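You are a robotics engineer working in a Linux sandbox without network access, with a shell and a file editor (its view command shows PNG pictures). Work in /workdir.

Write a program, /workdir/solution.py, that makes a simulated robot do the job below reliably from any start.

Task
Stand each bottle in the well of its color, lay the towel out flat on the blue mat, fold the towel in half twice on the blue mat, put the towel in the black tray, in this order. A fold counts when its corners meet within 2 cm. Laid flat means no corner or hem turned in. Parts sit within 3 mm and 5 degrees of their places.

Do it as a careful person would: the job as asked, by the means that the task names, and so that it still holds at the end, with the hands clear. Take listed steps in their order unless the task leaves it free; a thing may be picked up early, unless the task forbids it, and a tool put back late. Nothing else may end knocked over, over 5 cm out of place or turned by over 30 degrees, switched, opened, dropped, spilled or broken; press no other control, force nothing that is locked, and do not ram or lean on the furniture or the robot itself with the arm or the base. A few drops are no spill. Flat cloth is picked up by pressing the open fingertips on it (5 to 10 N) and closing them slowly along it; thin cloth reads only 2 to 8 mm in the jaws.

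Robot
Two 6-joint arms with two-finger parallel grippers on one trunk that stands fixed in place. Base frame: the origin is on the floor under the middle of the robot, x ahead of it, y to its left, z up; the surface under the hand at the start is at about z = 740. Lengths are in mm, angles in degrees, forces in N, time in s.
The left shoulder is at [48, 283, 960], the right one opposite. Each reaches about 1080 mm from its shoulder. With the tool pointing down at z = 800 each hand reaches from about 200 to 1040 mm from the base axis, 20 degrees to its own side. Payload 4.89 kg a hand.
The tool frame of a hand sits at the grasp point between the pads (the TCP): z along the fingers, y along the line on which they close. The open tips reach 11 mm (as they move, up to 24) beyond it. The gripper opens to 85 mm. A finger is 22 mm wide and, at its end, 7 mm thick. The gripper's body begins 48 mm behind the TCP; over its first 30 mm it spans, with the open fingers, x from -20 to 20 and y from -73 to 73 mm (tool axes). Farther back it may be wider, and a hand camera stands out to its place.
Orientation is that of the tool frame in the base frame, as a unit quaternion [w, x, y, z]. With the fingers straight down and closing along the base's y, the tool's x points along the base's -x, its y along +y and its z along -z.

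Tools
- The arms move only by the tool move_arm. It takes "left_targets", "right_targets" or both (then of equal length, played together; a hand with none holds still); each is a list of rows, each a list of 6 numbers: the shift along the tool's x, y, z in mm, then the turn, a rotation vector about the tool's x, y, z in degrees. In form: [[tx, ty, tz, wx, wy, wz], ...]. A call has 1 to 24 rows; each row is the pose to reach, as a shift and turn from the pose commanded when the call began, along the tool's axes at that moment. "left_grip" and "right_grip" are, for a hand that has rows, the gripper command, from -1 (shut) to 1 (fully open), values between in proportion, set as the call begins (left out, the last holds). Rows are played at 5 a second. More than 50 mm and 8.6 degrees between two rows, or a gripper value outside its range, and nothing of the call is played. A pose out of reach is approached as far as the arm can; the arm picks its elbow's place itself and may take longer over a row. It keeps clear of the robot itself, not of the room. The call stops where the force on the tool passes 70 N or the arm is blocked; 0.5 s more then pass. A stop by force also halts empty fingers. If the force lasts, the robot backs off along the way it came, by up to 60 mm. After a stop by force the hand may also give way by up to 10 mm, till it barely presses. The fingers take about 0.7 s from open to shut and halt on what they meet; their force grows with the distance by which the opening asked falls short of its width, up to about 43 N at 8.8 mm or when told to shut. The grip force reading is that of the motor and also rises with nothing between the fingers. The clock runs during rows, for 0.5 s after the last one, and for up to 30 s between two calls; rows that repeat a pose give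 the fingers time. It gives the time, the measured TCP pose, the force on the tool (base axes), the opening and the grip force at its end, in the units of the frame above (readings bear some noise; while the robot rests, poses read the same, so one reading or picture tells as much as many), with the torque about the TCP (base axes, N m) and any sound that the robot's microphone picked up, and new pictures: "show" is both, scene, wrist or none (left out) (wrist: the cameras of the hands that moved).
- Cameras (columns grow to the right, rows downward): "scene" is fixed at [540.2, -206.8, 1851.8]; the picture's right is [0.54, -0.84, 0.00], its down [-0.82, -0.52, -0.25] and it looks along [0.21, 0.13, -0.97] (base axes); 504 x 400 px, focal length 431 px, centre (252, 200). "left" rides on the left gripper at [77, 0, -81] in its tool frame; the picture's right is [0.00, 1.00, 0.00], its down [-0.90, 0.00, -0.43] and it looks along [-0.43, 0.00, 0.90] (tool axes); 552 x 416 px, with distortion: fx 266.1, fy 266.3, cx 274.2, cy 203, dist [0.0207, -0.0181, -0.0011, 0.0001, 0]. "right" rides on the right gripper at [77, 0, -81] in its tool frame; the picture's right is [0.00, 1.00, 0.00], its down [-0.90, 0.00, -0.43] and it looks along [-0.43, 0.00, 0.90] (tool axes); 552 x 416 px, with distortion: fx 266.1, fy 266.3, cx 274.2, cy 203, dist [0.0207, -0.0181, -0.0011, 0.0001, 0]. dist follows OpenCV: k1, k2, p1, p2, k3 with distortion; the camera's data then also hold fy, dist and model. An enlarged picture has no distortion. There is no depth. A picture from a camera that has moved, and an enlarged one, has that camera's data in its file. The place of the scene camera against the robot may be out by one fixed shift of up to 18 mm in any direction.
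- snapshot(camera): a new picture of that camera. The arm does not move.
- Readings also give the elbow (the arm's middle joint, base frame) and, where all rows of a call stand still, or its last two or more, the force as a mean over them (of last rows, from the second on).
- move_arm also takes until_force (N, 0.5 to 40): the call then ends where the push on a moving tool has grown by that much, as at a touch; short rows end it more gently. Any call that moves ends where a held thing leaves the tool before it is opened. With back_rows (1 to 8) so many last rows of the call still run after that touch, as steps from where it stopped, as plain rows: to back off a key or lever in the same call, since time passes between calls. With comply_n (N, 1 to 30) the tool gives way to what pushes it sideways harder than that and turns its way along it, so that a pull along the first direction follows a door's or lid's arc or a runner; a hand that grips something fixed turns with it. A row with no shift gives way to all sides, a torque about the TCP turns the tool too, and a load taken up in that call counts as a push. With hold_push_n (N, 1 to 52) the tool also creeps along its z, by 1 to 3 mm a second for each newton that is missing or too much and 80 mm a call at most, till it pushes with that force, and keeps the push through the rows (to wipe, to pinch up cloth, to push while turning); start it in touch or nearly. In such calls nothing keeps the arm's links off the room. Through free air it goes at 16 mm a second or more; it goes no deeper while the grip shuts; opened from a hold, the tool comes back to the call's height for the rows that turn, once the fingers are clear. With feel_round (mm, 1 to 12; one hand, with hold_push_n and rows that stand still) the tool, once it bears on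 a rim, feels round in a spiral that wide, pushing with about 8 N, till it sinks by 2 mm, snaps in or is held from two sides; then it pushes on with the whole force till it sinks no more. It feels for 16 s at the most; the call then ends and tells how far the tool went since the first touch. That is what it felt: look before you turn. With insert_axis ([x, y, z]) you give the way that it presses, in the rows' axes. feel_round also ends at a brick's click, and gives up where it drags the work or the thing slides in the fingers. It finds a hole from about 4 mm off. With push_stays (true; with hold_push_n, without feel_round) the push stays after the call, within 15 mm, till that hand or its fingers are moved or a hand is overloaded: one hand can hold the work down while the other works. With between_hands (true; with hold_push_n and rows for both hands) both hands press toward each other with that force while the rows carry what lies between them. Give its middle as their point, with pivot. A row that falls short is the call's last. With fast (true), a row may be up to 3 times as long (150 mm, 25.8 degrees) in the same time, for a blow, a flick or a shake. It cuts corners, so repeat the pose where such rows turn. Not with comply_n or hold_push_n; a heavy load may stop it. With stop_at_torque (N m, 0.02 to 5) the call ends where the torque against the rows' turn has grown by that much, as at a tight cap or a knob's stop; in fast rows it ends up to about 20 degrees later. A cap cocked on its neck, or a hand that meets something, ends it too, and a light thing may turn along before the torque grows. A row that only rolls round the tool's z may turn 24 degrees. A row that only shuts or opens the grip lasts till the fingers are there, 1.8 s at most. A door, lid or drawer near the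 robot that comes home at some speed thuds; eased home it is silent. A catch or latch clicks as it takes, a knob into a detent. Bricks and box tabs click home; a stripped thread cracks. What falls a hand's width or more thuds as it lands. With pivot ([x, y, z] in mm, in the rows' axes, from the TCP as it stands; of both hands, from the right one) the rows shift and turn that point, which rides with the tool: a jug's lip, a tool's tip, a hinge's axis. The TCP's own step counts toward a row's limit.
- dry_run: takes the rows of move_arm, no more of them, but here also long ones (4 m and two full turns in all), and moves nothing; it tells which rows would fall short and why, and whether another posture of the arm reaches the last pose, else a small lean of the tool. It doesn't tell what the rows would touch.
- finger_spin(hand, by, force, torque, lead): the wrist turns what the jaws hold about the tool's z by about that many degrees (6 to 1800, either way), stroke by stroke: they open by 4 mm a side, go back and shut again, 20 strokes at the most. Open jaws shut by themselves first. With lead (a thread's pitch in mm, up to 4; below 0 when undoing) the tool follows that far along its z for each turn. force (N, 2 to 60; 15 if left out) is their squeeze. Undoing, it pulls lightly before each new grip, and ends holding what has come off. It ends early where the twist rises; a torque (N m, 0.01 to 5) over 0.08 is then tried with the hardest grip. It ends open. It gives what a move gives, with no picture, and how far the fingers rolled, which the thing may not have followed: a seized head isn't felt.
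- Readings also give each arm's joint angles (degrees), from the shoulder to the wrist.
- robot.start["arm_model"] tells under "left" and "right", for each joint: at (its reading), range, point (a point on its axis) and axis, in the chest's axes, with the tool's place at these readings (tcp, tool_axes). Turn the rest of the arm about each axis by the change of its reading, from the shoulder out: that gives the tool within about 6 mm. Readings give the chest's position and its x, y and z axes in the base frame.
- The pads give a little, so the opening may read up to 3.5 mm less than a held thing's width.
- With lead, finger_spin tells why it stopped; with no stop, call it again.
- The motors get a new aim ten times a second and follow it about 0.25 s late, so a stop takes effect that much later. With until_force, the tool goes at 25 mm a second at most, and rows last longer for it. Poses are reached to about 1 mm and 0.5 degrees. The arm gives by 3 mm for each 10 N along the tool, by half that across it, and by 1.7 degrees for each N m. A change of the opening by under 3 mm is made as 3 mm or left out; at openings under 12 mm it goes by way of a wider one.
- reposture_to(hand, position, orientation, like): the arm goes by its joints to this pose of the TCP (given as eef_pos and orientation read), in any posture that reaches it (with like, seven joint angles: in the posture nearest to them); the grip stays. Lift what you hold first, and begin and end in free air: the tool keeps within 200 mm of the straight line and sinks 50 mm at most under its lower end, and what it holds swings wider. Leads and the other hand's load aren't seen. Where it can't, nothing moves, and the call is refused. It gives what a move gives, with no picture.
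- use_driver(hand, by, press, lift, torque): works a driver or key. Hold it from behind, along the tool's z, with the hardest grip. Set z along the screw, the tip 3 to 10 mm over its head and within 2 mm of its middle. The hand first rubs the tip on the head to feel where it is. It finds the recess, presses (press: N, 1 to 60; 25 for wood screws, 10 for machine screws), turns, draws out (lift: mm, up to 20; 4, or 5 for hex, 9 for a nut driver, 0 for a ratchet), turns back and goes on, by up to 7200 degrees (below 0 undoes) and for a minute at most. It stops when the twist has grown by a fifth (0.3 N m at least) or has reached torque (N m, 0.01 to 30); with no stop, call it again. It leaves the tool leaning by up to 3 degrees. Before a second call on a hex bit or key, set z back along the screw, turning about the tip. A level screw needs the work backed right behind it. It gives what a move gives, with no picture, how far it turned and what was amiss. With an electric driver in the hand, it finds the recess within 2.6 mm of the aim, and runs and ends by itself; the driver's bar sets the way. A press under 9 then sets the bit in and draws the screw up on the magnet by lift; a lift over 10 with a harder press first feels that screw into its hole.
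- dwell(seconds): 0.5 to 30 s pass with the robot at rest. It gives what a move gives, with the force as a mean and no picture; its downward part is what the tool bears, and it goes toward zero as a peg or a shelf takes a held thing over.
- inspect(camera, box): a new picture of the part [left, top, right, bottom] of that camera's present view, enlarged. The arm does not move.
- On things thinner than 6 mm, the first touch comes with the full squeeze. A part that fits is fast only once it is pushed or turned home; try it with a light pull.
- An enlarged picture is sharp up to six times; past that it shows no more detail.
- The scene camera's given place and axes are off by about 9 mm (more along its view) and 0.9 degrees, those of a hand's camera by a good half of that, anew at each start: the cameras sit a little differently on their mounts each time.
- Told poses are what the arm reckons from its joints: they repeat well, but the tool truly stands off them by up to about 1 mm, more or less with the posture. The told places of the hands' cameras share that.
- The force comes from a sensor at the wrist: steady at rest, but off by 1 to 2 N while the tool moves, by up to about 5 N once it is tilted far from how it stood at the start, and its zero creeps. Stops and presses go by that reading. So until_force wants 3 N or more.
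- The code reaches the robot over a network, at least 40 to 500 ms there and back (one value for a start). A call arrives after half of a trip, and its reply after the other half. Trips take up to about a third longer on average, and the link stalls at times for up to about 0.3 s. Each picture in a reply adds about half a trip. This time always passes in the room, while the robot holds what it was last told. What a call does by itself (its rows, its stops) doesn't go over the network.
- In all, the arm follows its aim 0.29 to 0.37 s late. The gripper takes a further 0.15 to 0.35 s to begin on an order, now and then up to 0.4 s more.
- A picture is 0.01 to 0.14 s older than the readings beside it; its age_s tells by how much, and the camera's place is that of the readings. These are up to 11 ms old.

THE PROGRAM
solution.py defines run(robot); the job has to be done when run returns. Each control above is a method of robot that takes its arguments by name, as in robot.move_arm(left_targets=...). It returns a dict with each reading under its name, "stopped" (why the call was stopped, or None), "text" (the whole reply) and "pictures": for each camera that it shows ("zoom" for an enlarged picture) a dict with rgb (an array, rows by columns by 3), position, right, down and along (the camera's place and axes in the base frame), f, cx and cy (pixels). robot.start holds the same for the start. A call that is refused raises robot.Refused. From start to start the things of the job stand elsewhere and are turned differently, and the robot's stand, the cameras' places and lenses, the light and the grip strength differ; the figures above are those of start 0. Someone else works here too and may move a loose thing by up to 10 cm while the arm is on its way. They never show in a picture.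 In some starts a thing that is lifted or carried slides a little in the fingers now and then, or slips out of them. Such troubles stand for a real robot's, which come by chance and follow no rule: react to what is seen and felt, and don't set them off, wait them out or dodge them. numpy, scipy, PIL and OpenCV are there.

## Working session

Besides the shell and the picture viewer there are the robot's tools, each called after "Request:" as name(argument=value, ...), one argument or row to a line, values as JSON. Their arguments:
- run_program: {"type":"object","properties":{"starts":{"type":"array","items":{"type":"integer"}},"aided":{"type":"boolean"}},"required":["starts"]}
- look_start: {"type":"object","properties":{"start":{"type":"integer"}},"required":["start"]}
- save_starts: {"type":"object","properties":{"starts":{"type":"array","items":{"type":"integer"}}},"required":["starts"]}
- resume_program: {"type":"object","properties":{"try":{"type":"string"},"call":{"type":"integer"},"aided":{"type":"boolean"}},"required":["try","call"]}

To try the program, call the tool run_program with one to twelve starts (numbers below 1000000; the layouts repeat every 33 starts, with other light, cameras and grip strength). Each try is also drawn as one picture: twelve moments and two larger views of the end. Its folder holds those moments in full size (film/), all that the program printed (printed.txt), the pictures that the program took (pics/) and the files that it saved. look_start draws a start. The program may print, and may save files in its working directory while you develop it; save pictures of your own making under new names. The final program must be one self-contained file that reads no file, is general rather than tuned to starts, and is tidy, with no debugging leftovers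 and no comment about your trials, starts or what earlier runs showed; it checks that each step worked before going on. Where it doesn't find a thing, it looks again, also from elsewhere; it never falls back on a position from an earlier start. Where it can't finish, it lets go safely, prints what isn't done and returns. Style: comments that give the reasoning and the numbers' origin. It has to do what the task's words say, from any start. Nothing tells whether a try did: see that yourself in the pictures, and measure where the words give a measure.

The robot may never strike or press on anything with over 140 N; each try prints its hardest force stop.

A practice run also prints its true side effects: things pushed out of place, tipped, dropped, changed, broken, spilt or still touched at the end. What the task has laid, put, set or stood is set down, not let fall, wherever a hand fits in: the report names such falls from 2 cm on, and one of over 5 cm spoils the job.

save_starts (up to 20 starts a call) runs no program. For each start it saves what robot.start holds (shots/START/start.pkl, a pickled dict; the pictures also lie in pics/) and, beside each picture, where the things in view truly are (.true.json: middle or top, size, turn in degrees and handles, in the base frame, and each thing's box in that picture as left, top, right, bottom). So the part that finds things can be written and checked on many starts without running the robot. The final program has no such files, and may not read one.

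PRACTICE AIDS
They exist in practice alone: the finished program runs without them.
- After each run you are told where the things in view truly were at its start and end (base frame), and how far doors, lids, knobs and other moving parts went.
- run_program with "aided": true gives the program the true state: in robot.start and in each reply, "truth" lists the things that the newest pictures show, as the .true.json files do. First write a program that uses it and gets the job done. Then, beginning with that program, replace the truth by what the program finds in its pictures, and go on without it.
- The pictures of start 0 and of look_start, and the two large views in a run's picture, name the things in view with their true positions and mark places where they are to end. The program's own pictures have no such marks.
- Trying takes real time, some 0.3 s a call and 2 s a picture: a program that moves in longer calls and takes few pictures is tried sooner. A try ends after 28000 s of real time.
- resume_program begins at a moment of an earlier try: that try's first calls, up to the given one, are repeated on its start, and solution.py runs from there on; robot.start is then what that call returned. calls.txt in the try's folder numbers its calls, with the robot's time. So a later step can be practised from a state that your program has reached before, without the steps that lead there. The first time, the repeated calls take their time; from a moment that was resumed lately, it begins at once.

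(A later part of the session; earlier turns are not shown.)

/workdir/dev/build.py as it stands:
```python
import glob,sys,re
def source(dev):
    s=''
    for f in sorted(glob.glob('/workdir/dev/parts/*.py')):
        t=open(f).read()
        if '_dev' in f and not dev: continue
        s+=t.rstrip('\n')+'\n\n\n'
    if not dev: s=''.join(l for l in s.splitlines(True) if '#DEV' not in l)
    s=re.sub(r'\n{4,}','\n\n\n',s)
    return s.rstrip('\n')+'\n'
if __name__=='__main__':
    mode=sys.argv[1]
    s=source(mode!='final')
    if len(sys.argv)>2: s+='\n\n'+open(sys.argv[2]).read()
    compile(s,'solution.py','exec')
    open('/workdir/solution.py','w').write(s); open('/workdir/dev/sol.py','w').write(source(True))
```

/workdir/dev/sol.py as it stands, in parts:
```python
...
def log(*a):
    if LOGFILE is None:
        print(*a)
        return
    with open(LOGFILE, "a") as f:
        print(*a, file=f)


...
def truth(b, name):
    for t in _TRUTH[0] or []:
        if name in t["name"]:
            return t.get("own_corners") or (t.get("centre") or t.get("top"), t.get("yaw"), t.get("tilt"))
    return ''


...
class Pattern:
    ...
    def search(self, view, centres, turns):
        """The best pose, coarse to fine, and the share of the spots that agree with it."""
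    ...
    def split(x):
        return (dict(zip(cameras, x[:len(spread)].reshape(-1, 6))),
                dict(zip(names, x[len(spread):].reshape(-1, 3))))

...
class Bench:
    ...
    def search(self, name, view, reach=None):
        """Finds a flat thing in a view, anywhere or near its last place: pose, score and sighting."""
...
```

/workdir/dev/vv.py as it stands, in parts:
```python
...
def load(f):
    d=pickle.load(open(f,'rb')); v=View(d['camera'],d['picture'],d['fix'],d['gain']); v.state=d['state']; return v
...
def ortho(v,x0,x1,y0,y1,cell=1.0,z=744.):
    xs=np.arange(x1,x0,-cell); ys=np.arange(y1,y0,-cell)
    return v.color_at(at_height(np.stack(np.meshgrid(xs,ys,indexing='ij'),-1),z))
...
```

```bash
cd /workdir/runs; for s in 15 2 7 1 19; do echo "=========== $s"; sed -n '/bottles done/,$p' 038_start$s/log.txt | grep -E '^T |==|SPOILED|span|wipe|confirm|fold plan' | cut -c1-330; done
```

```text
=========== 15
== bottles done [] #121
T #125 look [[757, 220, 741], [837, 129, 758], [813, 228, 781], [686, 361, 741]] 0.27 809.0 d01 122 d23 188 d03 158 d12 104 max 277 v68 area 0.266 open 0.99 [788.3 248.4  13.9] [150.8 272.3] [(877, 130, 0.1), (726, 375, 0.1), (686, 358, 1.0), (745, 145, 0.7)]
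== step 0 improve #125
T #137 look [[767, 20, 743], [785, -78, 745], [737, 166, 741], [777, 386, 785]] 0.49 796.0 d01 100 d23 228 d03 369 d12 249 max 466 v71 area 0.501 open 0.98 [795.6 162.9 -15. ] [194.3 467.7] [(786, -76, 1.0), (792, 406, 0.0), (666, 26, 0.2)]
span 463.29976252957755 stopped in row 12 (left hand): the force on the tool changed by as much as was asked; the commanded pose now lies on the row's line, as far along as the tool got
T #147 stretched [[797, -85, 856], [789, -284, 1060], [809, 42, 866], [796, 233, 1057]] 0.17 1064.0 d01 285 d23 270 d03 376 d12 380 max 517
T #153 look [[856, -90, 743], [664, -278, 772], [858, 37, 743], [624, 197, 754]] 0.5 773.0 d01 270 d23 284 d03 369 d12 371 max 477 v74 area 0.400 open 0.76 [732.4  -2.6  -6.1] [259.9 383.6] [(659, -188, 0.1), (768, -158, 0.1), (854, -89, 1.0), (857, 36, 1.0), (624, 199, 0.0), (583, -131, 0.0)]
span 326.2715267639074 stopped in row 5 (right hand): the force on the tool changed by as much as was asked; the commanded pose now lies on the row's line, as far along as the tool got
T #163 stretched [[786, -259, 792], [805, -270, 1065], [812, 101, 1041], [770, 99, 812]] 0.17 1065.0 d01 274 d23 233 d03 359 d12 372 max 449
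T #174 look [[645, -301, 746], [916, -290, 758], [924, 77, 743], [650, 93, 744]] 0.89 763.0 d01 271 d23 274 d03 394 d12 367 max 470 v77 area 0.867 open 1.00 [ 773.4 -106.6   -1. ] [298.2 387.9] [(920, -285, 1.0), (925, 78, 1.0), (652, 87, 1.0), (646, -297, 1.0)]
== step 0 improve #174
wipe {'left': array([24.5, 12.2]), 'right': array([ 23.6, -25.3])}
T #183 look [[642, -298, 746], [935, -311, 743], [942, 83, 743], [648, 91, 743]] 0.97 749.0 d01 293 d23 294 d03 389 d12 394 max 494 v79 area 0.952 open 1.00 [ 789.2 -109.5   -1.2] [300.7 393.6] [(936, -308, 1.0), (945, 83, 1.0), (651, 85, 1.0), (643, -295, 1.0)]
== step 0 improve #183
wipe {'left': array([-4.1,  8.6]), 'right': array([ -5.5, -11.4])}
T #191 look [[639, -303, 745], [935, -310, 743], [942, 82, 743], [645, 94, 743]] 1.0 748.0 d01 296 d23 297 d03 397 d12 392 max 497 v81 area 0.968 open 1.00 [ 789.  -108.8   -1.2] [299.1 394.7] [(935, -307, 1.0), (944, 82, 1.0), (647, 90, 1.0), (640, -300, 1.0)]
== step 1 fold_first #191
fold plan (25, {'right': Pose(point=array([ 909.5, -112.1,  765.4]), axes=array([[-0.9,  0. ,  0.4],
confirm [np.float64(0.34173713256572413), np.float64(1.4049676776129345)] [Corner(point=array([ 638.1, -301.1]), inward=array([0.7, 0.7]), hem=array([-0.,  1.]), angle=np.float64(92.3955903906071), score=1.0), Corner(point=array([646. ,  91.4]), inward=array([ 0.7, -0.7]), hem=array([-0., -1.]), angle=np.float64(91.1735260454136
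T #200 pinched [[631, -266, 746], [928, -287, 743], [943, 54, 743], [645, 60, 743]] 0.86 765.0 d01 298 d23 298 d03 326 d12 341 max 448
T #202 hanging [[630, -209, 789], [922, -208, 772], [937, -192, 780], [644, -184, 783]] 0.09 964.0 d01 292 d23 293 d03 29 d12 23 max 308
T #204 down [[617, -126, 743], [912, -163, 743], [936, -131, 748], [638, -128, 743]] 0.5 772.0 d01 297 d23 298 d03 21 d12 40 max 319
T #209 look [[617, -126, 743], [912, -163, 743], [936, -131, 748], [638, -129, 743]] 0.51 767.0 d01 297 d23 298 d03 21 d12 40 max 319 v84 area 0.502 open 1.00 [782.1 -50.2  -4. ] [318.5 204.5] [(910, -159, 0.9), (936, -127, 0.2), (934, 33, 0.4), (645, 49, 0.7), (617, -126, 1.0)]
== step 0 improve #209
T #222 look [[769, 389, 800], [700, 132, 741], [783, -92, 743], [783, 40, 743]] 0.38 800.0 d01 273 d23 132 d03 354 d12 239 max 485 v87 area 0.365 open 0.98 [764.5 158.    6.2] [141.  496.9] [(857, -33, 0.1), (789, 410, 0.0), (704, 136, 0.2), (712, 7, 0.4), (783, -90, 1.0)]
span 472.7592107459102 stopped in row 11 (left hand): the force on the tool changed by as much as was asked; the commanded pose now lies on the row's line, as far along as the tool got
T #232 stretched [[791, 238, 1069], [784, 39, 862], [795, -294, 1043], [811, -95, 865]] 0.11 1069.0 d01 287 d23 267 d03 391 d12 379 max 533
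T #238 look [[641, 213, 763], [847, 44, 750], [669, -287, 756], [860, -92, 749]] 0.54 770.0 d01 267 d23 273 d03 376 d12 376 max 501 v90 area 0.432 open 0.80 [740.8   7.7  -6.7] [257.7 401.1] [(653, -184, 0.1), (762, -173, 0.1), (860, -89, 1.0), (846, 42, 0.9), (641, 221, 0.0), (589, -136, 0.0)]
SPOILED stopped in row 3 (left hand): the held thing left the tool; the commanded pose is now the measured one
T #253 look [[695, 40, 743], [809, -136, 743], [643, -238, 744], [891, -263, 782]] 0.37 783.0 d01 210 d23 252 d03 363 d12 195 max 363 v93 area 0.345 open 1.00 [ 800.3 -109.6  -11.4] [258.8 306.8] [(894, -268, 0.1), (748, 59, 0.1), (697, 38, 0.9), (645, -231, 0.0)]
== step 0 improve #253
SPOILED the towel did not hang out
T #272 look [[722, -47, 749], [838, -125, 743], [841, 35, 743], [732, 9, 743]] 0.31 780.0 d01 140 d23 112 d03 57 d12 160 max 171 v97 area 0.285 open 1.00 [813.2   2.7 -14.8] [184.9 275.8] [(870, -130, 1.0), (901, 119, 0.0), (852, 134, 0.2), (737, 10, 1.0), (715, -49, 0.1), (697, -76, 0.0), (709, -111, 0.3)]
== step 0 improve #272
T #285 look [[771, 131, 741], [773, 354, 754], [753, 12, 747], [742, -70, 743]] 0.51 799.0 d01 223 d23 83 d03 203 d12 343 max 425 v100 area 0.516 open 0.97 [792.4 160.7 -22.6] [206.3 461.5] [(742, -67, 1.0), (898, 147, 0.6), (796, 409, 0.0), (631, 28, 0.1)]
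span 460.2564258700012 stopped in row 12 (left hand): the force on the tool changed by as much as was asked; the commanded pose now lies on the row's line, as far along as the tool got
T #295 stretched [[766, 42, 869], [792, 200, 1025], [773, -89, 871], [787, -284, 1063]] 0.19 1069.0 d01 224 d23 274 d03 380 d12 328 max 486
T #301 look [[848, 40, 750], [651, 160, 741], [835, -90, 749], [660, -277, 777]] 0.51 777.0 d01 231 d23 258 d03 370 d12 311 max 439 v103 area 0.514 open 0.66 [ 712.4 -107.5   -4. ] [246.  569.9] [(627, -368, 0.0), (670, -322, 0.0), (703, -240, 0.0), (700, -216, 0.0), (767, -146, 0.1), (831, -85, 1.0), (845, 37, 1.0), (639, 186, 
span 325.12565534456337 stopped in row 6 (right hand): the force on the tool changed by as much as was asked; the commanded pose now lies on the row's line, as far along as the tool got
T #311 stretched [[811, 95, 1068], [802, 92, 810], [801, -272, 798], [808, -272, 1063]] 0.15 1068.0 d01 258 d23 265 d03 367 d12 364 max 456
T #326 look [[927, 72, 748], [648, 65, 743], [655, -313, 743], [924, -284, 758]] 0.89 760.0 d01 279 d23 271 d03 356 d12 378 max 471 v106 area 0.859 open 1.00 [ 777.9 -119.    -0. ] [298.8 385. ] [(928, -281, 1.0), (927, 71, 1.0), (652, 65, 0.7), (656, -310, 1.0)]
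== step 0 improve #326
wipe {'left': array([23.3, 10. ]), 'right': array([ 26.5, -38.2])}
T #334 look [[943, 77, 748], [648, 65, 743], [654, -313, 743], [940, -316, 743]] 0.98 753.0 d01 295 d23 286 d03 393 d12 378 max 485 v108 area 0.947 open 1.00 [ 792.1 -117.3   -0.5] [299.8 394. ] [(941, -314, 1.0), (944, 76, 1.0), (653, 65, 0.8), (654, -306, 1.0)]
== step 0 improve #334
wipe {'left': array([-6.9, 18.1]), 'right': array([-10.8, -11.1])}
T #343 look [[943, 77, 749], [646, 80, 743], [645, -316, 743], [940, -316, 743]] 1.0 749.0 d01 297 d23 295 d03 393 d12 396 max 493 v110 area 0.970 open 1.00 [ 792.5 -117.9   -0.4] [299.  395.1] [(941, -314, 1.0), (943, 76, 1.0), (647, 75, 1.0), (647, -313, 1.0)]
== step 1 fold_first #343
=========== 2
== bottles done [] #92
T #96 look [[831, 327, 741], [929, 234, 758], [930, 335, 754], [761, 457, 741]] 0.27 804.0 d01 136 d23 209 d03 148 d12 101 max 280 v48 area 0.266 open 0.99 [850.5 348.8  -5.7] [219.7 219.6] [(939, 232, 0.2), (948, 379, 0.7), (883, 430, 0.1), (793, 464, 0.1), (761, 452, 0.1), (745, 373, 0.1), (765, 319, 0.1), (816, 241, 0.1)]
== step 0 improve #96
T #109 look [[868, -6, 743], [731, 69, 743], [775, 394, 763], [707, 218, 741]] 0.47 816.0 d01 156 d23 190 d03 276 d12 329 max 411 v51 area 0.472 open 0.94 [758.  195.1  14.2] [212.7 439.9] [(868, -5, 1.0), (894, 91, 0.2), (817, 382, 0.1), (807, 432, 0.3), (773, 422, 0.0), (685, 218, 0.2), (676, 77, 0.2)]
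span 434.0406358348542 stopped in row 9 (left hand): the force on the tool changed by as much as was asked; the commanded pose now lies on the row's line, as far along as the tool got
T #119 stretched [[792, -169, 1035], [784, 21, 852], [794, 278, 1031], [784, 139, 923]] 0.15 1084.0 d01 264 d23 176 d03 328 d12 313 max 447
T #125 look [[668, -163, 749], [849, 22, 743], [690, 294, 741], [772, 145, 750]] 0.42 777.0 d01 259 d23 170 d03 325 d12 315 max 458 v54 area 0.387 open 0.98 [674.1  87.2  30.7] [233.4 375.3] [(694, -119, 0.1), (848, 23, 1.0), (689, 290, 0.0), (654, 294, 0.2), (637, -62, 0.3), (665, -125, 0.3)]
span 218.8973917696844 stopped in row 4 (right hand): the force on the tool changed by as much as was asked; the commanded pose now lies on the row's line, as far along as the tool got
T #135 stretched [[809, -111, 1034], [808, 140, 1059], [728, 178, 743], [785, -70, 777]] 0.18 1059.0 d01 252 d23 257 d03 261 d12 328 max 418
T #141 look [[668, -50, 745], [645, 194, 762], [725, 177, 743], [813, -33, 743]] 0.33 796.0 d01 246 d23 228 d03 146 d12 84 max 283 v57 area 0.293 open 0.91 [730.   63.7  -1. ] [199.1 260.7] [(823, -62, 0.0), (811, 194, 1.0), (634, 192, 0.2), (635, 65, 0.3), (659, 15, 0.6), (752, -34, 0.3)]
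span 333.14024972097724 stopped in row 15 (left hand): the force on the tool changed by as much as was asked; the commanded pose now lies on the row's line, as far along as the tool got
T #151 stretched [[780, -169, 1032], [767, 75, 1013], [787, 124, 999], [765, 46, 831]] 0.11 1073.0 d01 245 d23 187 d03 295 d12 55 max 295
T #164 look [[681, -178, 750], [705, 10, 743], [739, 95, 743], [903, 45, 748]] 0.38 779.0 d01 190 d23 172 d03 315 d12 92 max 315 v60 area 0.357 open 1.00 [697.9  28.2  44.8] [315.6 270.5] [(683, -184, 0.5), (902, 44, 1.0), (647, 169, 0.1), (642, -119, 0.3)]
== step 0 improve #164
T #177 look [[714, 107, 750], [825, 15, 786], [796, 187, 745], [762, 428, 768]] 0.43 799.0 d01 149 d23 244 d03 325 d12 179 max 418 v63 area 0.434 open 0.96 [758.6 205.2  11.3] [192.  420.8] [(835, 6, 0.0), (885, 51, 0.3), (822, 383, 0.1), (810, 426, 0.3), (775, 421, 0.3), (673, 145, 0.4), (805, 1, 0.5)]
SPOILED the towel slipped from the fingers
T #194 look [[769, 27, 746], [773, 2, 743], [798, 54, 756], [673, 40, 747]] 0.22 812.0 d01 25 d23 126 d03 97 d12 59 max 126 v66 area 0.202 open 1.00 [799.3  52.2 -18.5] [225.7 185.2] [(874, -71, 0.1), (903, 117, 0.3), (807, 97, 0.2), (677, 42, 0.4), (684, -4, 0.1)]
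== step 0 improve #194
T #206 look [[757, 94, 745], [815, -34, 759], [783, 212, 745], [763, 431, 777]] 0.5 791.0 d01 141 d23 222 d03 339 d12 248 max 468 v69 area 0.491 open 0.98 [758.1 180.7  18.5] [203.3 445.4] [(817, -35, 0.9), (907, 45, 0.1), (774, 421, 0.0), (663, 141, 0.5)]
span 462.430166826012 stopped in row 10 (left hand): the force on the tool changed by as much as was asked; the commanded pose now lies on the row's line, as far along as the tool got
T #216 stretched [[791, 2, 858], [786, -171, 1065], [764, 138, 864], [781, 331, 1047]] 0.16 1065.0 d01 270 d23 267 d03 380 d12 369 max 502
T #222 look [[854, 2, 743], [655, -165, 776], [843, 145, 743], [680, 292, 741]] 0.51 776.0 d01 262 d23 220 d03 338 d12 364 max 459 v72 area 0.534 open 0.70 [720.4 -69.5  -6.8] [242.7 703.5] [(666, -249, 0.2), (692, -141, 0.1), (852, 4, 1.0), (842, 143, 1.0), (680, 290, 1.0), (635, 270, 0.1), (662, -109, 0.1), (587, -165, 0.2), (
span 322.63897637786056 stopped in row 5 (left hand): the force on the tool changed by as much as was asked; the commanded pose now lies on the row's line, as far along as the tool got
T #232 stretched [[809, 68, 939], [793, -168, 1058], [799, 184, 1042], [743, 180, 815]] 0.2 1062.0 d01 265 d23 234 d03 180 d12 352 max 427
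T #244 look [[795, 41, 743], [881, -198, 771], [929, 151, 743], [685, 196, 771]] 0.41 776.0 d01 256 d23 250 d03 192 d12 353 max 440 v75 area 0.382 open 1.00 [867.1  35.8  26.1] [209.2 451.6] [(896, -201, 0.1), (932, 150, 1.0), (686, 201, 0.5)]
== step 0 improve #244
T #256 look [[787, 170, 763], [856, 62, 743], [771, 420, 772], [792, 196, 743]] 0.28 793.0 d01 130 d23 227 d03 33 d12 369 max 369 v78 area 0.282 open 0.94 [756.3 237.1   7.3] [155.1 376.8] [(854, 58, 0.2), (813, 376, 0.2), (810, 430, 0.3), (769, 415, 0.3), (678, 213, 0.1), (785, 50, 0.2)]
span 345.2991504890491 stopped in row 6 (left hand): the force on the tool changed by as much as was asked; the commanded pose now lies on the row's line, as far along as the tool got
T #266 stretched [[730, -109, 787], [792, -114, 1034], [790, 261, 1043], [797, 244, 813]] 0.15 1066.0 d01 255 d23 231 d03 360 d12 375 max 454
T #278 look [[937, -188, 743], [705, -183, 749], [668, 172, 743], [915, 159, 743]] 0.78 768.0 d01 232 d23 247 d03 348 d12 357 max 449 v81 area 0.749 open 1.00 [808.2  -5.2   2.1] [261.5 373.3] [(936, -187, 1.0), (921, 175, 1.0), (672, 176, 0.1), (687, -186, 0.9)]
== step 0 improve #278
span 325.39577920008225 stopped in row 6 (right hand): the force on the tool changed by as much as was asked; the commanded pose now lies on the row's line, as far along as the tool got
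T #288 stretched [[811, -169, 1041], [751, -187, 828], [775, 191, 769], [823, 182, 1045]] 0.16 1053.0 d01 222 d23 280 d03 351 d12 383 max 453
T #300 look [[927, -179, 743], [657, -195, 761], [638, 180, 750], [919, 166, 743]] 0.88 764.0 d01 271 d23 281 d03 345 d12 376 max 461 v85 area 0.869 open 1.00 [776.2  -5.5   1.6] [294.  375.6] [(928, -180, 1.0), (919, 179, 1.0), (638, 176, 1.0), (657, -196, 0.2)]
== step 0 improve #300
span 313.88066144208267 stopped in row 4 (left hand): the force on the tool changed by as much as was asked; the commanded pose now lies on the row's line, as far along as the tool got
T #310 stretched [[812, -163, 1039], [746, -181, 827], [798, 192, 786], [808, 188, 1035]] 0.17 1052.0 d01 223 d23 249 d03 351 d12 379 max 436
T #322 look [[929, -176, 743], [653, -188, 757], [644, 164, 743], [924, 164, 743]] 0.85 761.0 d01 277 d23 280 d03 340 d12 352 max 444 v89 area 0.832 open 1.00 [778.5  -5.6  -0.3] [300.  368.5] [(930, -173, 0.9), (933, 173, 0.7), (645, 178, 1.0), (653, -188, 1.0)]
== step 0 improve #322
wipe {'left': array([10.1, 28.6]), 'right': array([ 21.8, -25.5])}
T #330 look [[946, -186, 743], [657, -191, 757], [643, 164, 743], [931, 173, 743]] 0.91 758.0 d01 289 d23 288 d03 359 d12 356 max 463 v91 area 0.906 open 1.00 [791.1  -5.2   1.8] [297.6 378.4] [(946, -186, 1.0), (934, 188, 1.0), (644, 177, 1.0), (656, -191, 1.0)]
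== step 0 improve #330
wipe {'left': array([-8.6, 14.4]), 'right': array([ -8., -18.])}
T #338 look [[945, -186, 743], [651, -197, 756], [642, 166, 743], [931, 173, 743]] 0.93 757.0 d01 294 d23 289 d03 359 d12 363 max 464 v93 area 0.920 open 1.00 [789.8  -4.9   1.7] [297.9 378.7] [(945, -185, 1.0), (934, 188, 1.0), (641, 179, 1.0), (651, -197, 1.0)]
< truncated lines 95-165 >
...82
T #116 look [[657, -95, 774], [701, 105, 743], [783, 264, 747], [700, 208, 748]] 0.26 790.0 d01 207 d23 100 d03 307 d12 179 max 381 v44 area 0.243 open 0.96 [744.7  99.8   0.5] [184.6 326.3] [(667, -64, 0.0), (691, -13, 0.0), (824, 110, 0.0), (823, 241, 0.5), (783, 264, 1.0), (760, 231, 0.0), (708, 226, 0.3), (672, 215, 0.0), (6
span 457.96585073512176 stopped in row 19 (left hand): the force on the tool changed by as much as was asked; the commanded pose now lies on the row's line, as far along as the tool got
T #126 stretched [[764, -233, 1061], [782, -60, 1048], [785, 246, 1070], [726, 38, 969]] 0.2 1075.0 d01 174 d23 239 d03 289 d12 307 max 480
T #132 look [[658, -180, 774], [668, 3, 743], [694, 288, 741], [730, 98, 746]] 0.19 788.0 d01 186 d23 193 d03 289 d12 286 max 471 v47 area 0.161 open 0.95 [706.5  74.5  -1.7] [ 97.9 439.4] [(665, -142, 0.1), (682, 294, 0.0)]
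SPOILED no free corner shows
T #139 look [[654, 2, 744], [785, 67, 761], [709, 150, 743], [793, -3, 749]] 0.17 804.0 d01 147 d23 175 d03 139 d12 114 max 175 v49 area 0.151 open 1.00 [760.9  49.1 -16.9] [201.8 149. ] [(816, -25, 1.0), (869, 44, 0.4), (690, 148, 0.3), (654, 2, 0.6)]
== step 0 improve #139
T #152 look [[858, 89, 750], [773, -20, 747], [709, 232, 741], [771, 412, 785]] 0.41 801.0 d01 138 d23 195 d03 336 d12 260 max 434 v52 area 0.586 open 0.90 [773.5 297.5   5.5] [208.1 627.9] [(774, -17, 1.0), (854, 93, 0.2), (872, 166, 0.3), (869, 426, 0.1), (811, 535, 0.2), (737, 609, 0.1), (645, 546, 0.0), (715, 415, 0.0), (694
span 454.996768657835 stopped in row 12 (left hand): the force on the tool changed by as much as was asked; the commanded pose now lies on the row's line, as far along as the tool got
T #162 stretched [[782, 5, 846], [782, -186, 1056], [785, 154, 880], [790, 306, 1054]] 0.17 1071.0 d01 284 d23 231 d03 366 d12 383 max 492
T #168 look [[838, -5, 743], [658, -180, 770], [832, 151, 750], [610, 252, 764]] 0.49 771.0 d01 252 d23 244 d03 344 d12 374 max 435 v55 area 0.462 open 0.98 [732.8  80.9   7.3] [213.2 415.3] [(846, 0, 0.5), (832, 149, 1.0), (611, 272, 0.0), (608, 226, 0.1), (660, -135, 0.2)]
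span 328.8816978382977 stopped in row 6 (right hand): the force on the tool changed by as much as was asked; the commanded pose now lies on the row's line, as far along as the tool got
T #178 stretched [[791, -165, 788], [806, -178, 1057], [797, 184, 1066], [760, 204, 823]] 0.16 1066.0 d01 270 d23 247 d03 372 d12 362 max 450
T #191 look [[651, -204, 748], [928, -188, 745], [919, 175, 759], [664, 173, 764]] 0.88 764.0 d01 277 d23 255 d03 378 d12 363 max 464 v58 area 0.858 open 1.00 [780.1  -8.5   0.5] [289.8 389.8] [(927, -186, 1.0), (926, 175, 1.0), (672, 187, 0.2), (650, -204, 1.0)]
== step 0 improve #191
span 341.07569472548107 stopped in row 7 (left hand): the force on the tool changed by as much as was asked; the commanded pose now lies on the row's line, as far along as the tool got
T #201 stretched [[786, -166, 778], [802, -163, 1066], [793, 186, 1068], [749, 194, 822]] 0.13 1068.0 d01 288 d23 250 d03 365 d12 349 max 456
T #213 look [[631, -196, 749], [921, -172, 746], [918, 176, 756], [661, 179, 764]] 0.87 767.0 d01 291 d23 257 d03 376 d12 348 max 470 v62 area 0.847 open 1.00 [770.7  -2.9  -0.3] [300.  389.8] [(920, -171, 0.0), (923, 176, 1.0), (673, 193, 0.2), (630, -196, 1.0)]
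== step 0 improve #213
T #225 look [[720, -59, 749], [788, 87, 743], [770, 408, 800], [791, 178, 759]] 0.42 800.0 d01 161 d23 235 d03 248 d12 327 max 472 v65 area 0.581 open 0.88 [768.2 278.1   3.6] [210.9 665.1] [(862, 47, 0.2), (817, 340, 0.1), (864, 426, 0.0), (843, 437, 0.0), (813, 535, 0.1), (738, 609, 0.1), (645, 547, 0.0), (651, 514, 0.0), (717
span 478.75935020045864 None
T #235 stretched [[791, -197, 1047], [818, 19, 890], [790, 316, 1071], [768, 138, 880]] 0.15 1071.0 d01 268 d23 262 d03 375 d12 349 max 514
SPOILED the towel never came taut
T #241 look [[712, -221, 744], [831, -43, 767], [676, 242, 759], [812, 108, 743]] 0.38 772.0 d01 215 d23 192 d03 344 d12 325 max 465 v68 area 0.347 open 1.00 [760.1  15.1   2.9] [156.8 464.5] [(713, -220, 0.3), (835, -49, 0.3), (833, 68, 0.0), (836, 116, 0.1), (674, 241, 0.1), (689, 135, 0.1), (693, -185, 0.3)]
== step 0 improve #241
T #254 look [[774, 428, 779], [769, 208, 746], [744, -46, 765], [778, 133, 743]] 0.46 793.0 d01 223 d23 184 d03 297 d12 256 max 475 v71 area 0.615 open 0.87 [772.1 282.5   4.4] [209.  659.2] [(741, -50, 0.8), (858, 34, 0.1), (863, 423, 0.1), (814, 534, 0.1), (742, 615, 0.1), (647, 548, 0.0), (653, 514, 0.0), (718, 413, 0.0), (68
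span 472.00696116604905 stopped in row 10 (left hand): the force on the tool changed by as much as was asked; the commanded pose now lies on the row's line, as far along as the tool got
T #264 stretched [[792, 334, 1050], [765, 136, 892], [791, -177, 1069], [804, 13, 881]] 0.13 1069.0 d01 255 d23 268 d03 363 d12 361 max 511
T #270 look [[660, 302, 756], [815, 145, 743], [668, -171, 782], [829, 11, 763]] 0.52 782.0 d01 221 d23 244 d03 337 d12 351 max 474 v74 area 0.484 open 0.97 [733.6  80.6   1.9] [196.5 448.8] [(690, -143, 0.1), (838, 2, 0.4), (824, 153, 0.1), (660, 303, 0.1), (654, -144, 0.0)]
SPOILED no free corner shows
T #277 look [[654, 197, 747], [777, -22, 743], [647, 17, 759], [857, 20, 771]] 0.28 785.0 d01 251 d23 210 d03 270 d12 137 max 270 v76 area 0.256 open 1.00 [747.4  60.8 -23.5] [299.4 169. ] [(784, -43, 1.0), (865, -13, 0.1), (893, 25, 0.1), (650, 194, 0.1), (653, 10, 0.0)]
== step 0 improve #277
T #290 look [[798, 173, 778], [775, 419, 763], [743, 188, 801], [803, 209, 743]] 0.31 801.0 d01 248 d23 86 d03 50 d12 236 max 248 v79 area 0.484 open 0.89 [764.3 377.2   9.1] [213.5 467.6] [(906, 169, 0.7), (864, 432, 0.0), (812, 538, 0.2), (736, 609, 0.0), (644, 546, 0.0), (712, 427, 0.0), (696, 162, 0.2)]
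span 284.3826520583165 stopped in row 9 (left hand): the force on the tool changed by as much as was asked; the commanded pose now lies on the row's line, as far along as the tool got
T #300 stretched [[760, 6, 916], [796, 227, 1030], [728, 0, 815], [713, -64, 967]] 0.17 1088.0 d01 251 d23 166 d03 99 d12 320 max 320
T #306 look [[734, -14, 761], [678, 206, 744], [824, -3, 743], [680, -88, 752]] 0.33 807.0 d01 228 d23 167 d03 92 d12 255 max 294 v82 area 0.481 open 0.63 [ 679.5 -142.3  -13.4] [226.  695.9] [(641, -265, 0.0), (669, -223, 0.6), (722, -106, 0.1), (830, 2, 0.9), (662, 219, 0.0), (584, -40, 0.1), (587, -143, 0.2), (587, -482, 0.0)
SPOILED no free corner shows
T #313 look [[787, 44, 750], [813, 31, 743], [850, 17, 747], [692, 38, 743]] 0.3 787.0 d01 30 d23 159 d03 95 d12 40 max 159 v84 area 0.288 open 1.00 [768.3  48.7 -24. ] [266.7 168.2] [(843, -46, 0.2), (900, 6, 0.5), (619, 28, 0.2)]
== step 0 improve #313
T #326 look [[732, 274, 743], [750, 354, 741], [800, 76, 743], [834, 39, 764]] 0.44 795.0 d01 82 d23 54 d03 257 d12 282 max 327 v87 area 0.611 open 0.84 [768.  314.4   6.2] [195.5 593.1] [(827, 20, 0.2), (856, 359, 0.0), (851, 435, 0.2), (800, 496, 0.0), (811, 536, 0.2), (735, 609, 0.0), (644, 546, 0.0), (729, 328, 0.2), (698, 5
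span 397.2821022826544 stopped in row 9 (left hand): the force on the tool changed by as much as was asked; the commanded pose now lies on the row's line, as far along as the tool got
T #336 stretched [[818, 186, 911], [762, 265, 970], [776, 0, 843], [805, -145, 1049]] 0.16 1064.0 d01 113 d23 254 d03 359 d12 294 max 420
T #342 look [[802, 200, 749], [700, 268, 742], [860, 1, 743], [670, -141, 771]] 0.52 771.0 d01 123 d23 239 d03 366 d12 311 max 411 v90 area 0.482 open 0.96 [746.8  93.4   5.3] [207.5 404.8] [(701, -114, 0.1), (863, -5, 1.0), (801, 200, 1.0), (734, 265, 0.0), (697, 294, 0.1), (637, 276, 0.1), (660, -100, 0.2)]
span 327.6021849662298 stopped in row 5 (left hand): the force on the tool changed by as much as was asked; the commanded pose now lies on the row's line, as far along as the tool got
T #352 stretched [[813, 196, 1054], [739, 189, 838], [796, -158, 793], [811, -136, 1042]] 0.11 1064.0 d01 228 d23 250 d03 332 d12 355 max 440
=========== 19
== bottles done [] #80
T #84 look [[848, 442, 741], [930, 346, 756], [942, 442, 768], [789, 550, 742]] 0.25 799.0 d01 127 d23 189 d03 123 d12 97 max 248 v38 area 0.247 open 0.92 [882.8 452.    1.3] [182.4 219.5] [(965, 351, 0.2), (962, 447, 0.0), (837, 561, 0.2), (789, 547, 0.6), (803, 416, 0.0), (833, 359, 0.2)]
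== step 0 improve #84
T #96 look [[753, 178, 743], [858, 99, 748], [731, 281, 743], [768, 535, 792]] 0.46 802.0 d01 131 d23 261 d03 361 d12 222 max 447 v41 area 0.736 open 0.77 [757.  433.6  11.1] [249.6 692.5] [(860, 102, 1.0), (834, 481, 0.0), (827, 497, 0.3), (866, 518, 0.1), (861, 545, 0.0), (838, 625, 0.0), (812, 650, 0.0), (680, 771, 0.1), (587
span 460.5225217183764 stopped in row 13 (left hand): the force on the tool changed by as much as was asked; the commanded pose now lies on the row's line, as far along as the tool got
T #107 stretched [[744, 105, 876], [789, -86, 1060], [804, 241, 851], [786, 436, 1063]] 0.22 1067.0 d01 269 d23 289 d03 382 d12 388 max 522
T #113 look [[828, 96, 743], [663, -80, 773], [859, 240, 743], [615, 383, 746]] 0.51 779.0 d01 243 d23 283 d03 357 d12 376 max 466 v44 area 0.489 open 0.86 [736.1 132.4   0.3] [243.  501.1] [(652, -122, 0.1), (687, -79, 0.0), (673, -65, 0.1), (712, -49, 0.0), (826, 97, 1.0), (858, 238, 1.0), (616, 382, 0.0), (616, -70, 0.0)]
span 328.9007976644887 stopped in row 5 (left hand): the force on the tool changed by as much as was asked; the commanded pose now lies on the row's line, as far along as the tool got
T #123 stretched [[799, -66, 789], [810, -69, 1050], [810, 302, 1042], [790, 313, 808]] 0.12 1063.0 d01 261 d23 235 d03 380 d12 371 max 453
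T #135 look [[645, -99, 743], [920, -90, 743], [924, 276, 743], [650, 293, 743]] 0.87 762.0 d01 275 d23 275 d03 392 d12 366 max 469 v47 area 0.850 open 1.00 [773.9  93.6  -1.2] [294.3 389.2] [(918, -97, 0.1), (926, 273, 1.0), (652, 290, 1.0), (644, -97, 1.0)]
== step 0 improve #135
span 351.9837181196975 stopped in row 6 (right hand): the force on the tool changed by as much as was asked; the commanded pose now lies on the row's line, as far along as the tool got
T #145 stretched [[769, -91, 1037], [804, -90, 816], [790, 297, 785], [763, 302, 1038]] 0.16 1052.0 d01 224 d23 254 d03 393 d12 388 max 463
T #158 look [[652, -103, 743], [932, -101, 743], [921, 296, 743], [639, 247, 768]] 0.93 768.0 d01 280 d23 287 d03 351 d12 397 max 481 v51 area 0.903 open 1.00 [793.4  92.5   1.8] [293.7 393.5] [(931, -100, 1.0), (921, 292, 1.0), (641, 253, 0.3), (653, -105, 1.0)]
== step 0 improve #158
wipe {'left': array([-18.8,  35.5]), 'right': array([-20.5,  -7.2])}
T #167 look [[638, -100, 743], [933, -89, 743], [905, 306, 743], [617, 288, 748]] 0.99 750.0 d01 295 d23 289 d03 389 d12 396 max 492 v53 area 0.965 open 0.98 [774.  100.3   3.4] [295.8 395.6] [(930, -85, 1.0), (906, 303, 1.0), (616, 287, 1.0), (639, -100, 1.0)]
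== step 0 improve #167
span 353.77951043154667 stopped in row 5 (left hand): the force on the tool changed by as much as was asked; the commanded pose now lies on the row's line, as far along as the tool got
T #177 stretched [[803, -81, 803], [802, -73, 1019], [805, 304, 1040], [779, 296, 800]] 0.15 1056.0 d01 216 d23 242 d03 378 d12 378 max 452
T #189 look [[643, -113, 743], [887, -101, 743], [930, 267, 743], [644, 281, 747]] 0.87 768.0 d01 244 d23 286 d03 394 d12 371 max 476 v57 area 0.860 open 1.00 [774.8  77.8  -2.9] [294.4 392.9] [(884, -109, 0.2), (931, 267, 1.0), (646, 280, 1.0), (643, -112, 1.0)]
== step 0 improve #189
SPOILED stopped in row 9 (left hand): the held thing left the tool; the commanded pose is now the measured one
T #206 look [[679, 103, 754], [813, 132, 759], [870, 260, 744], [712, 72, 756]] 0.25 806.0 d01 137 d23 246 d03 45 d12 141 max 247 v61 area 0.231 open 1.00 [797.7 130.5  23.8] [235.  191.8] [(879, 75, 0.4), (931, 85, 0.5), (871, 259, 1.0), (681, 108, 0.1), (714, 69, 1.0)]
== step 0 improve #206
SPOILED stopped in row 3 (left hand): the held thing left the tool; the commanded pose is now the measured one
T #219 look [[686, 99, 743], [813, 132, 758], [869, 260, 744], [705, 72, 743]] 0.25 806.0 d01 132 d23 249 d03 33 d12 140 max 249 v64 area 0.236 open 1.00 [802.4 152.5  11.6] [236.4 182.3] [(710, 72, 0.9), (879, 75, 0.5), (932, 87, 0.5), (871, 258, 1.0), (693, 99, 0.0)]
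== step 0 improve #219
T #231 look [[855, 51, 755], [769, 188, 754], [769, 530, 777], [776, 255, 746]] 0.45 789.0 d01 162 d23 277 d03 219 d12 343 max 487 v67 area 0.723 open 0.81 [767.3 411.5  11.8] [254. 742.] [(859, 52, 0.4), (830, 451, 0.1), (864, 517, 0.3), (864, 544, 0.0), (838, 629, 0.2), (681, 773, 0.1), (587, 654, 0.0), (674, 592, 0.0), (676, 
span 467.69679960549337 stopped in row 11 (left hand): the force on the tool changed by as much as was asked; the commanded pose now lies on the row's line, as far along as the tool got
T #242 stretched [[783, -92, 1073], [772, 108, 870], [789, 432, 1047], [785, 231, 862]] 0.14 1073.0 d01 285 d23 273 d03 386 d12 370 max 525
T #248 look [[658, -87, 787], [848, 108, 743], [639, 408, 752], [847, 232, 746]] 0.54 787.0 d01 276 d23 273 d03 373 d12 366 max 497 v70 area 0.504 open 0.93 [744.  167.2   2.4] [209.2 488.4] [(660, -81, 0.0), (703, -48, 0.4), (847, 109, 1.0), (846, 231, 1.0), (639, 407, 0.1)]
span 315.7956868016617 stopped in row 4 (left hand): the force on the tool changed by as much as was asked; the commanded pose now lies on the row's line, as far along as the tool got
T #259 stretched [[806, -72, 1073], [805, 186, 973], [771, 320, 792], [804, 293, 1061]] 0.19 1073.0 d01 277 d23 272 d03 365 d12 228 max 484
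T #272 look [[906, -101, 752], [836, 168, 743], [656, 322, 754], [926, 269, 749]] 0.48 761.0 d01 278 d23 275 d03 371 d12 237 max 491 v73 area 0.446 open 0.98 [858.9 155.   28.2] [225.2 482.3] [(909, -92, 0.1), (918, -34, 0.1), (928, 265, 0.2), (655, 318, 0.0)]
== step 0 improve #272
T #284 look [[808, 155, 765], [829, 279, 743], [825, 261, 743], [772, 509, 808]] 0.29 808.0 d01 128 d23 262 d03 358 d12 18 max 358 v76 area 0.564 open 0.79 [760.8 467.4  14.1] [246.4 633. ] [(819, 159, 0.1), (847, 169, 0.2), (835, 452, 0.2), (827, 479, 0.0), (869, 521, 0.3), (859, 550, 0.0), (838, 630, 0.3), (682, 774, 0.1), (58
SPOILED the towel has been moved
T #299 look [[796, -319, 793], [810, -329, 767], [927, -350, 745], [849, -442, 764]] 0.19 829.0 d01 31 d23 122 d03 137 d12 121 max 143 v79 area 0.888 open 0.49 [807.7 185.7  -9.1] [514.9 426.2] [(1028, -61, 0.0), (1029, 349, 0.0), (587, 437, 0.0), (587, 289, 0.0), (770, 172, 1.0), (857, 122, 0.0), (952, -41, 0.0)]
== step 0 improve #299
SPOILED the towel has been moved
T #310 look [[796, -319, 794], [810, -329, 767], [927, -350, 745], [849, -442, 764]] 0.19 830.0 d01 32 d23 122 d03 137 d12 121 max 143 v87 area 0.392 open 0.32 [ 909.2 -335.4   -5.6] [228.9 283.3] [(922, -460, 0.1), (1011, -412, 0.2), (1023, -210, 0.2), (854, -200, 0.1), (830, -223, 0.0), (831, -256, 0.0), (807, -327, 0.2), (789
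== step 0 improve #310
```

```bash
cd /workdir/dev; cat > seq.py <<'EOF'
import sys,re,glob
# compact history of the towel part of the runs
for f in sys.argv[1:]:
    out=[]; on=False
    for l in open(f+'/log.txt'):
        if 'bottles done' in l: on=True; out.append(l.strip()[3:])
        m=re.match(r'T #(\d+) (\S+) (\[\[.*?\]\]) (\S+) (\S+) d01',l)
        if m and m[2]=='look':
            a=re.search(r'v(\d+) area (\S+)',l); out.append(f'[{m[4]} a{float(a[2]):.2f} v{a[1]}]')
        elif m and m[2] in('down',): out.append('down:'+' '.join(re.findall(r'd\d\d \d+',l)))
        elif l.startswith('== step'): out.append('\n   '+' '.join(l.split()[3:]))
        elif l.startswith('span'): out.append('span%.0f'%float(l.split()[1]))
        elif l.startswith('SPOILED'): out.append('!!'+re.sub(r'; the comm.*','',l[8:].strip())[-40:])
        elif l.startswith('wipe'): out.append('wipe')
    print(f.split('/')[-1],' '.join(out))
EOF
python3 seq.py ../runs/038_start{0,1,3,7,9,10,14,16,18}
```

```text
038_start0 bottles done [10] #170 [0.27 a0.27 v98] 
   improve #174 [0.3 a0.30 v101] span400 [0.41 a0.51 v104] span415 [0.47 a0.57 v107] span317 [0.48 a0.45 v110] 
   improve #241 [0.33 a0.33 v113] span305 [0.37 a0.34 v116] 
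   improve #277 [0.45 a0.45 v119] span471 [0.53 a0.58 v122] span336 [0.53 a0.49 v125] 
   improve #328 [0.47 a0.46 v128] span474 [0.39 a0.44 v131] span390 [0.37 a0.48 v134] !!no free corner shows
038_start1 bottles done [] #67 [0.27 a0.27 v35] 
   improve #71 [0.31 a0.48 v38] span395 [0.33 a0.31 v41] span285 [0.26 a0.24 v44] span458 [0.19 a0.16 v47] !!no free corner shows [0.17 a0.15 v49] 
   improve #139 [0.41 a0.59 v52] span455 [0.49 a0.46 v55] span329 [0.88 a0.86 v58] 
   improve #191 span341 [0.87 a0.85 v62] 
   improve #213 [0.42 a0.58 v65] span479 !!the towel never came taut [0.38 a0.35 v68] 
   improve #241 [0.46 a0.61 v71] span472 [0.52 a0.48 v74] !!no free corner shows [0.28 a0.26 v76] 
   improve #277 [0.31 a0.48 v79] span284 [0.33 a0.48 v82] !!no free corner shows [0.3 a0.29 v84] 
   improve #313 [0.44 a0.61 v87] span397 [0.52 a0.48 v90] span328
038_start3 bottles done [] #83 [0.3 a0.30 v41] 
   improve #87 [0.32 a0.33 v44] span479 !!the towel never came taut [0.43 a0.39 v47] 
   improve #116 [0.51 a0.52 v50] span468 [0.5 a0.44 v53] span244 [0.33 a0.24 v56] span330 [0.54 a0.51 v59] 
   improve #183 span299 [0.78 a0.76 v63] 
   improve #206 span347 [0.9 a0.89 v67] 
   improve #229 wipe [0.98 a0.97 v69] 
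   improve #238 !!ight hand): the held thing left the tool [0.33 a0.31 v73] 
   improve #255 [0.35 a0.36 v76] span471 [0.5 a0.56 v79] span334 [0.81 a0.79 v82] 
   improve #307 !!left hand): the held thing left the tool [0.25 a0.24 v86] 
   improve #325 [0.49 a0.52 v89] span476 [0.48 a0.43 v92] span231 [0.35 a0.31 v95] span335 [0.49 a0.47 v98] 
   improve #393
038_start7 bottles done [] #91 [0.27 a0.27 v41] 
   improve #95 [0.36 a0.48 v44] span414 [0.26 a0.23 v47] span457 [0.36 a0.33 v50] span304 [0.39 a0.36 v53] 
   improve #164 [0.5 a0.60 v56] span476 [0.49 a0.49 v59] span331 [0.88 a0.86 v62] 
   improve #214 span355 [0.9 a0.87 v66] 
   improve #237 !!ight hand): the held thing left the tool [0.24 a0.23 v70] 
   improve #255 [0.35 a0.45 v73] span469 [0.47 a0.45 v76] span331 [0.88 a0.86 v79] 
   improve #307 wipe [0.97 a0.94 v81] 
   improve #316 wipe [0.99 a0.96 v83] 
   fold_first #324 down:d01 297 d23 298 d03 1 d12 11 [0.46 a0.45 v86] 
   improve #342 [0.47 a0.59 v89] span478 [0.53 a0.50 v92] span331
038_start9 bottles done [8] #108 [0.25 a0.24 v77] 
   improve #112 [0.45 a0.48 v80] span424 [0.5 a0.65 v83] span325 [0.89 a0.87 v86] 
   improve #162 wipe [0.95 a0.94 v88] 
   improve #170 wipe [0.97 a0.95 v90] 
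   improve #178 wipe [0.97 a0.95 v92] 
   improve #186 wipe [0.97 a0.95 v94] 
   improve #194 !!ight hand): the held thing left the tool [0.34 a0.32 v98] 
   improve #211 [0.33 a0.35 v101] span463 [0.5 a0.46 v104] span307 [0.41 a0.38 v107] 
   improve #262 [0.36 a0.39 v110] span408 [0.43 a0.57 v113] span348 [0.56 a0.55 v116] 
   improve #312 !!left hand): the held thing left the tool [0.3 a0.28 v120] 
   improve #330
038_start10 bottles done [] #76 [0.26 a0.27 v38] 
   improve #80 [0.52 a0.56 v41] span458 [0.52 a0.49 v44] span336 [0.87 a0.85 v47] 
   improve #132 !!left hand): the held thing left the tool [0.25 a0.24 v51] 
   improve #150 [0.39 a0.38 v54] span467 [0.5 a0.46 v57] span310 [0.4 a0.38 v60] 
   improve #201 [0.41 a0.69 v63] span478 !!the towel never came taut [0.35 a0.32 v66] 
   improve #229 [0.37 a0.37 v69] span466 [0.49 a0.45 v72] span313 [0.8 a0.77 v75] 
   improve #281 !!ight hand): the held thing left the tool [0.23 a0.21 v79] 
   improve #299 [0.43 a0.70 v82] span450 [0.51 a0.55 v85] span303 [0.43 a0.40 v88] 
   improve #350 [0.37 a0.65 v91] span451 [0.36 a0.31 v94] !!no free corner shows [0.22 a0.20 v96] 
   improve #385
038_start14 bottles done [] #77 [0.27 a0.26 v42] 
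   improve #81 !!the towel has been moved [0.27 a0.26 v46] 
   improve #86 !!the towel has been moved [0.27 a0.26 v50] 
   improve #91 !!the towel has been moved [0.27 a0.26 v54] 
   improve #96 [0.27 a0.27 v57] !!the towel has been moved [0.19 a0.19 v61] 
   improve #117 !!left hand): the held thing left the tool [0.19 a0.19 v65] 
   improve #131 [0.24 a0.25 v68] span290 [0.37 a0.34 v71] 
   improve #168 [0.35 a0.34 v74] span479 !!the towel never came taut [0.37 a0.34 v77] 
   improve #197 [0.41 a0.40 v80] span455 [0.44 a0.38 v83] span312 [0.46 a0.43 v86] 
   improve #246 [0.33 a0.32 v89] span365 [0.47 a0.36 v92] span396 [0.33 a0.25 v95] !!no free corner shows [0.19 a0.18 v97] 
   improve #297
038_start16 bottles done [] #85 [0.28 a0.29 v41] 
   improve #89 [0.36 a0.48 v44] span412 [0.35 a0.32 v47] span237 [0.36 a0.34 v50] span338 [0.59 a0.56 v53] 
   improve #156 [0.38 a0.35 v56] span470 [0.48 a0.45 v59] span336 [0.34 a0.33 v62] 
   improve #207 [0.28 a0.40 v65] span307 [0.32 a0.30 v68] 
   improve #243 [0.34 a0.46 v71] span437 [0.38 a0.35 v74] span289 [0.29 a0.30 v77] span385 [0.22 a0.19 v80] !!no free corner shows [0.16 a0.15 v82] 
   improve #311 [0.22 a0.34 v85] span273
038_start18 bottles done [] #92 [0.28 a0.27 v41] 
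   improve #96 !!the towel did not hang out [0.31 a0.29 v45] 
   improve #114 [0.4 a0.41 v48] span414 !!no free corner shows [0.28 a0.26 v52] 
   improve #150 !!the towel did not hang out [0.24 a0.23 v56] 
   improve #168 [0.38 a0.39 v59] span380 !!no free corner shows [0.32 a0.30 v63] 
   improve #203 !!the towel did not hang out [0.28 a0.26 v67] 
   improve #222 !!the towel did not hang out [0.33 a0.32 v71] 
   improve #240 !!left hand): the held thing left the tool [0.33 a0.31 v74] 
   improve #253 [0.46 a0.46 v77] span453 !!no free corner shows [0.26 a0.25 v81] 
   improve #287 !!left hand): the held thing left the tool [0.27 a0.23 v84] 
   improve #300
```

```bash
cd /workdir/dev; cat dbg.py | head -30; cat > views.py <<'EOF'
# usage: views.py cols run:view ...   -> pics/m.png, views from above with the true corners
import sys
from vv import *
def sheet(items,cols,cell=1.7,box=None):
    ims=[]
    for it in items:
        run,n=it.rsplit(':',1)
        run=run if 'start' in run else '%s_start%s'%tuple(run.split('s'))
        v=load(f'../runs/{run}/v{int(n):03d}.pkl'); b=pickle.load(open(f'../runs/{run}/bench.pkl','rb'))
        mx,my=b['poses']['mat'][:2]
        t=[t for t in v.state['truth'] or [] if t['name']=='towel']
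        c=np.array(t[0]['own_corners']) if t else None
        cy=my+30 if c is None else (c[:,1].max()+c[:,1].min())/2
        low,high=np.array([mx-240,cy-290]),np.array([mx+210,cy+290])
        im=np.clip(ortho(v,low[0],high[0],low[1],high[1],cell,745.),0,255).astype(np.uint8).copy()
        px=lambda p:(int(round((high[1]-p[1])/cell)),int(round((high[0]-p[0])/cell)))
        if c is not None:
            for k,p in enumerate(c):
                cv2.circle(im,px(p),4,(255,0,0),1); cv2.putText(im,str(k),tuple(np.add(px(p),(5,-3))),0,0.4,(255,255,0),1)
        cv2.putText(im,it+(f" {t[0]['lies_open']}" if t else ''),(3,12),0,0.42,(255,255,255),1)
        ims.append(im)
    while len(ims)%cols: ims.append(np.zeros_like(ims[0]))
    out=np.vstack([np.hstack(ims[i:i+cols]) for i in range(0,len(ims),cols)])
    cv2.imwrite('../pics/m.png',out[...,::-1])
if __name__=='__main__':
    sheet(sys.argv[2:],int(sys.argv[1]))
EOF
python3 views.py 4 038s0:122 038s0:125 038s10:57 038s10:60 038s9:104 038s9:107 038s16:59 038s16:62 038s14:83 038s14:86 038s2:72 038s2:75
```

```text
import numpy as np, cv2
PAL=np.array([[0,0,0],[120,90,60],[90,140,90],[110,140,200],[40,40,40],[255,255,255],[255,0,0],[255,140,0],[255,255,0],[0,220,0],[0,0,255],[170,0,220]],np.uint8)
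def tile(ims,cols,out='/workdir/pics/m.png',scale=1):
    ims=[np.clip(i,0,255).astype(np.uint8) for i in ims]
    ims=[np.dstack([i]*3) if i.ndim==2 else i for i in ims]
    h=max(i.shape[0] for i in ims); w=max(i.shape[1] for i in ims)
    W=np.zeros((h*((len(ims)+cols-1)//cols),w*min(cols,len(ims)),3),np.uint8)
    for j,i in enumerate(ims): W[j//cols*h:j//cols*h+i.shape[0],j%cols*w:j%cols*w+i.shape[1]]=i
    if scale!=1: W=cv2.resize(W,None,fx=scale,fy=scale,interpolation=cv2.INTER_AREA if scale<1 else cv2.INTER_CUBIC)
    cv2.imwrite(out,W[...,::-1])
```

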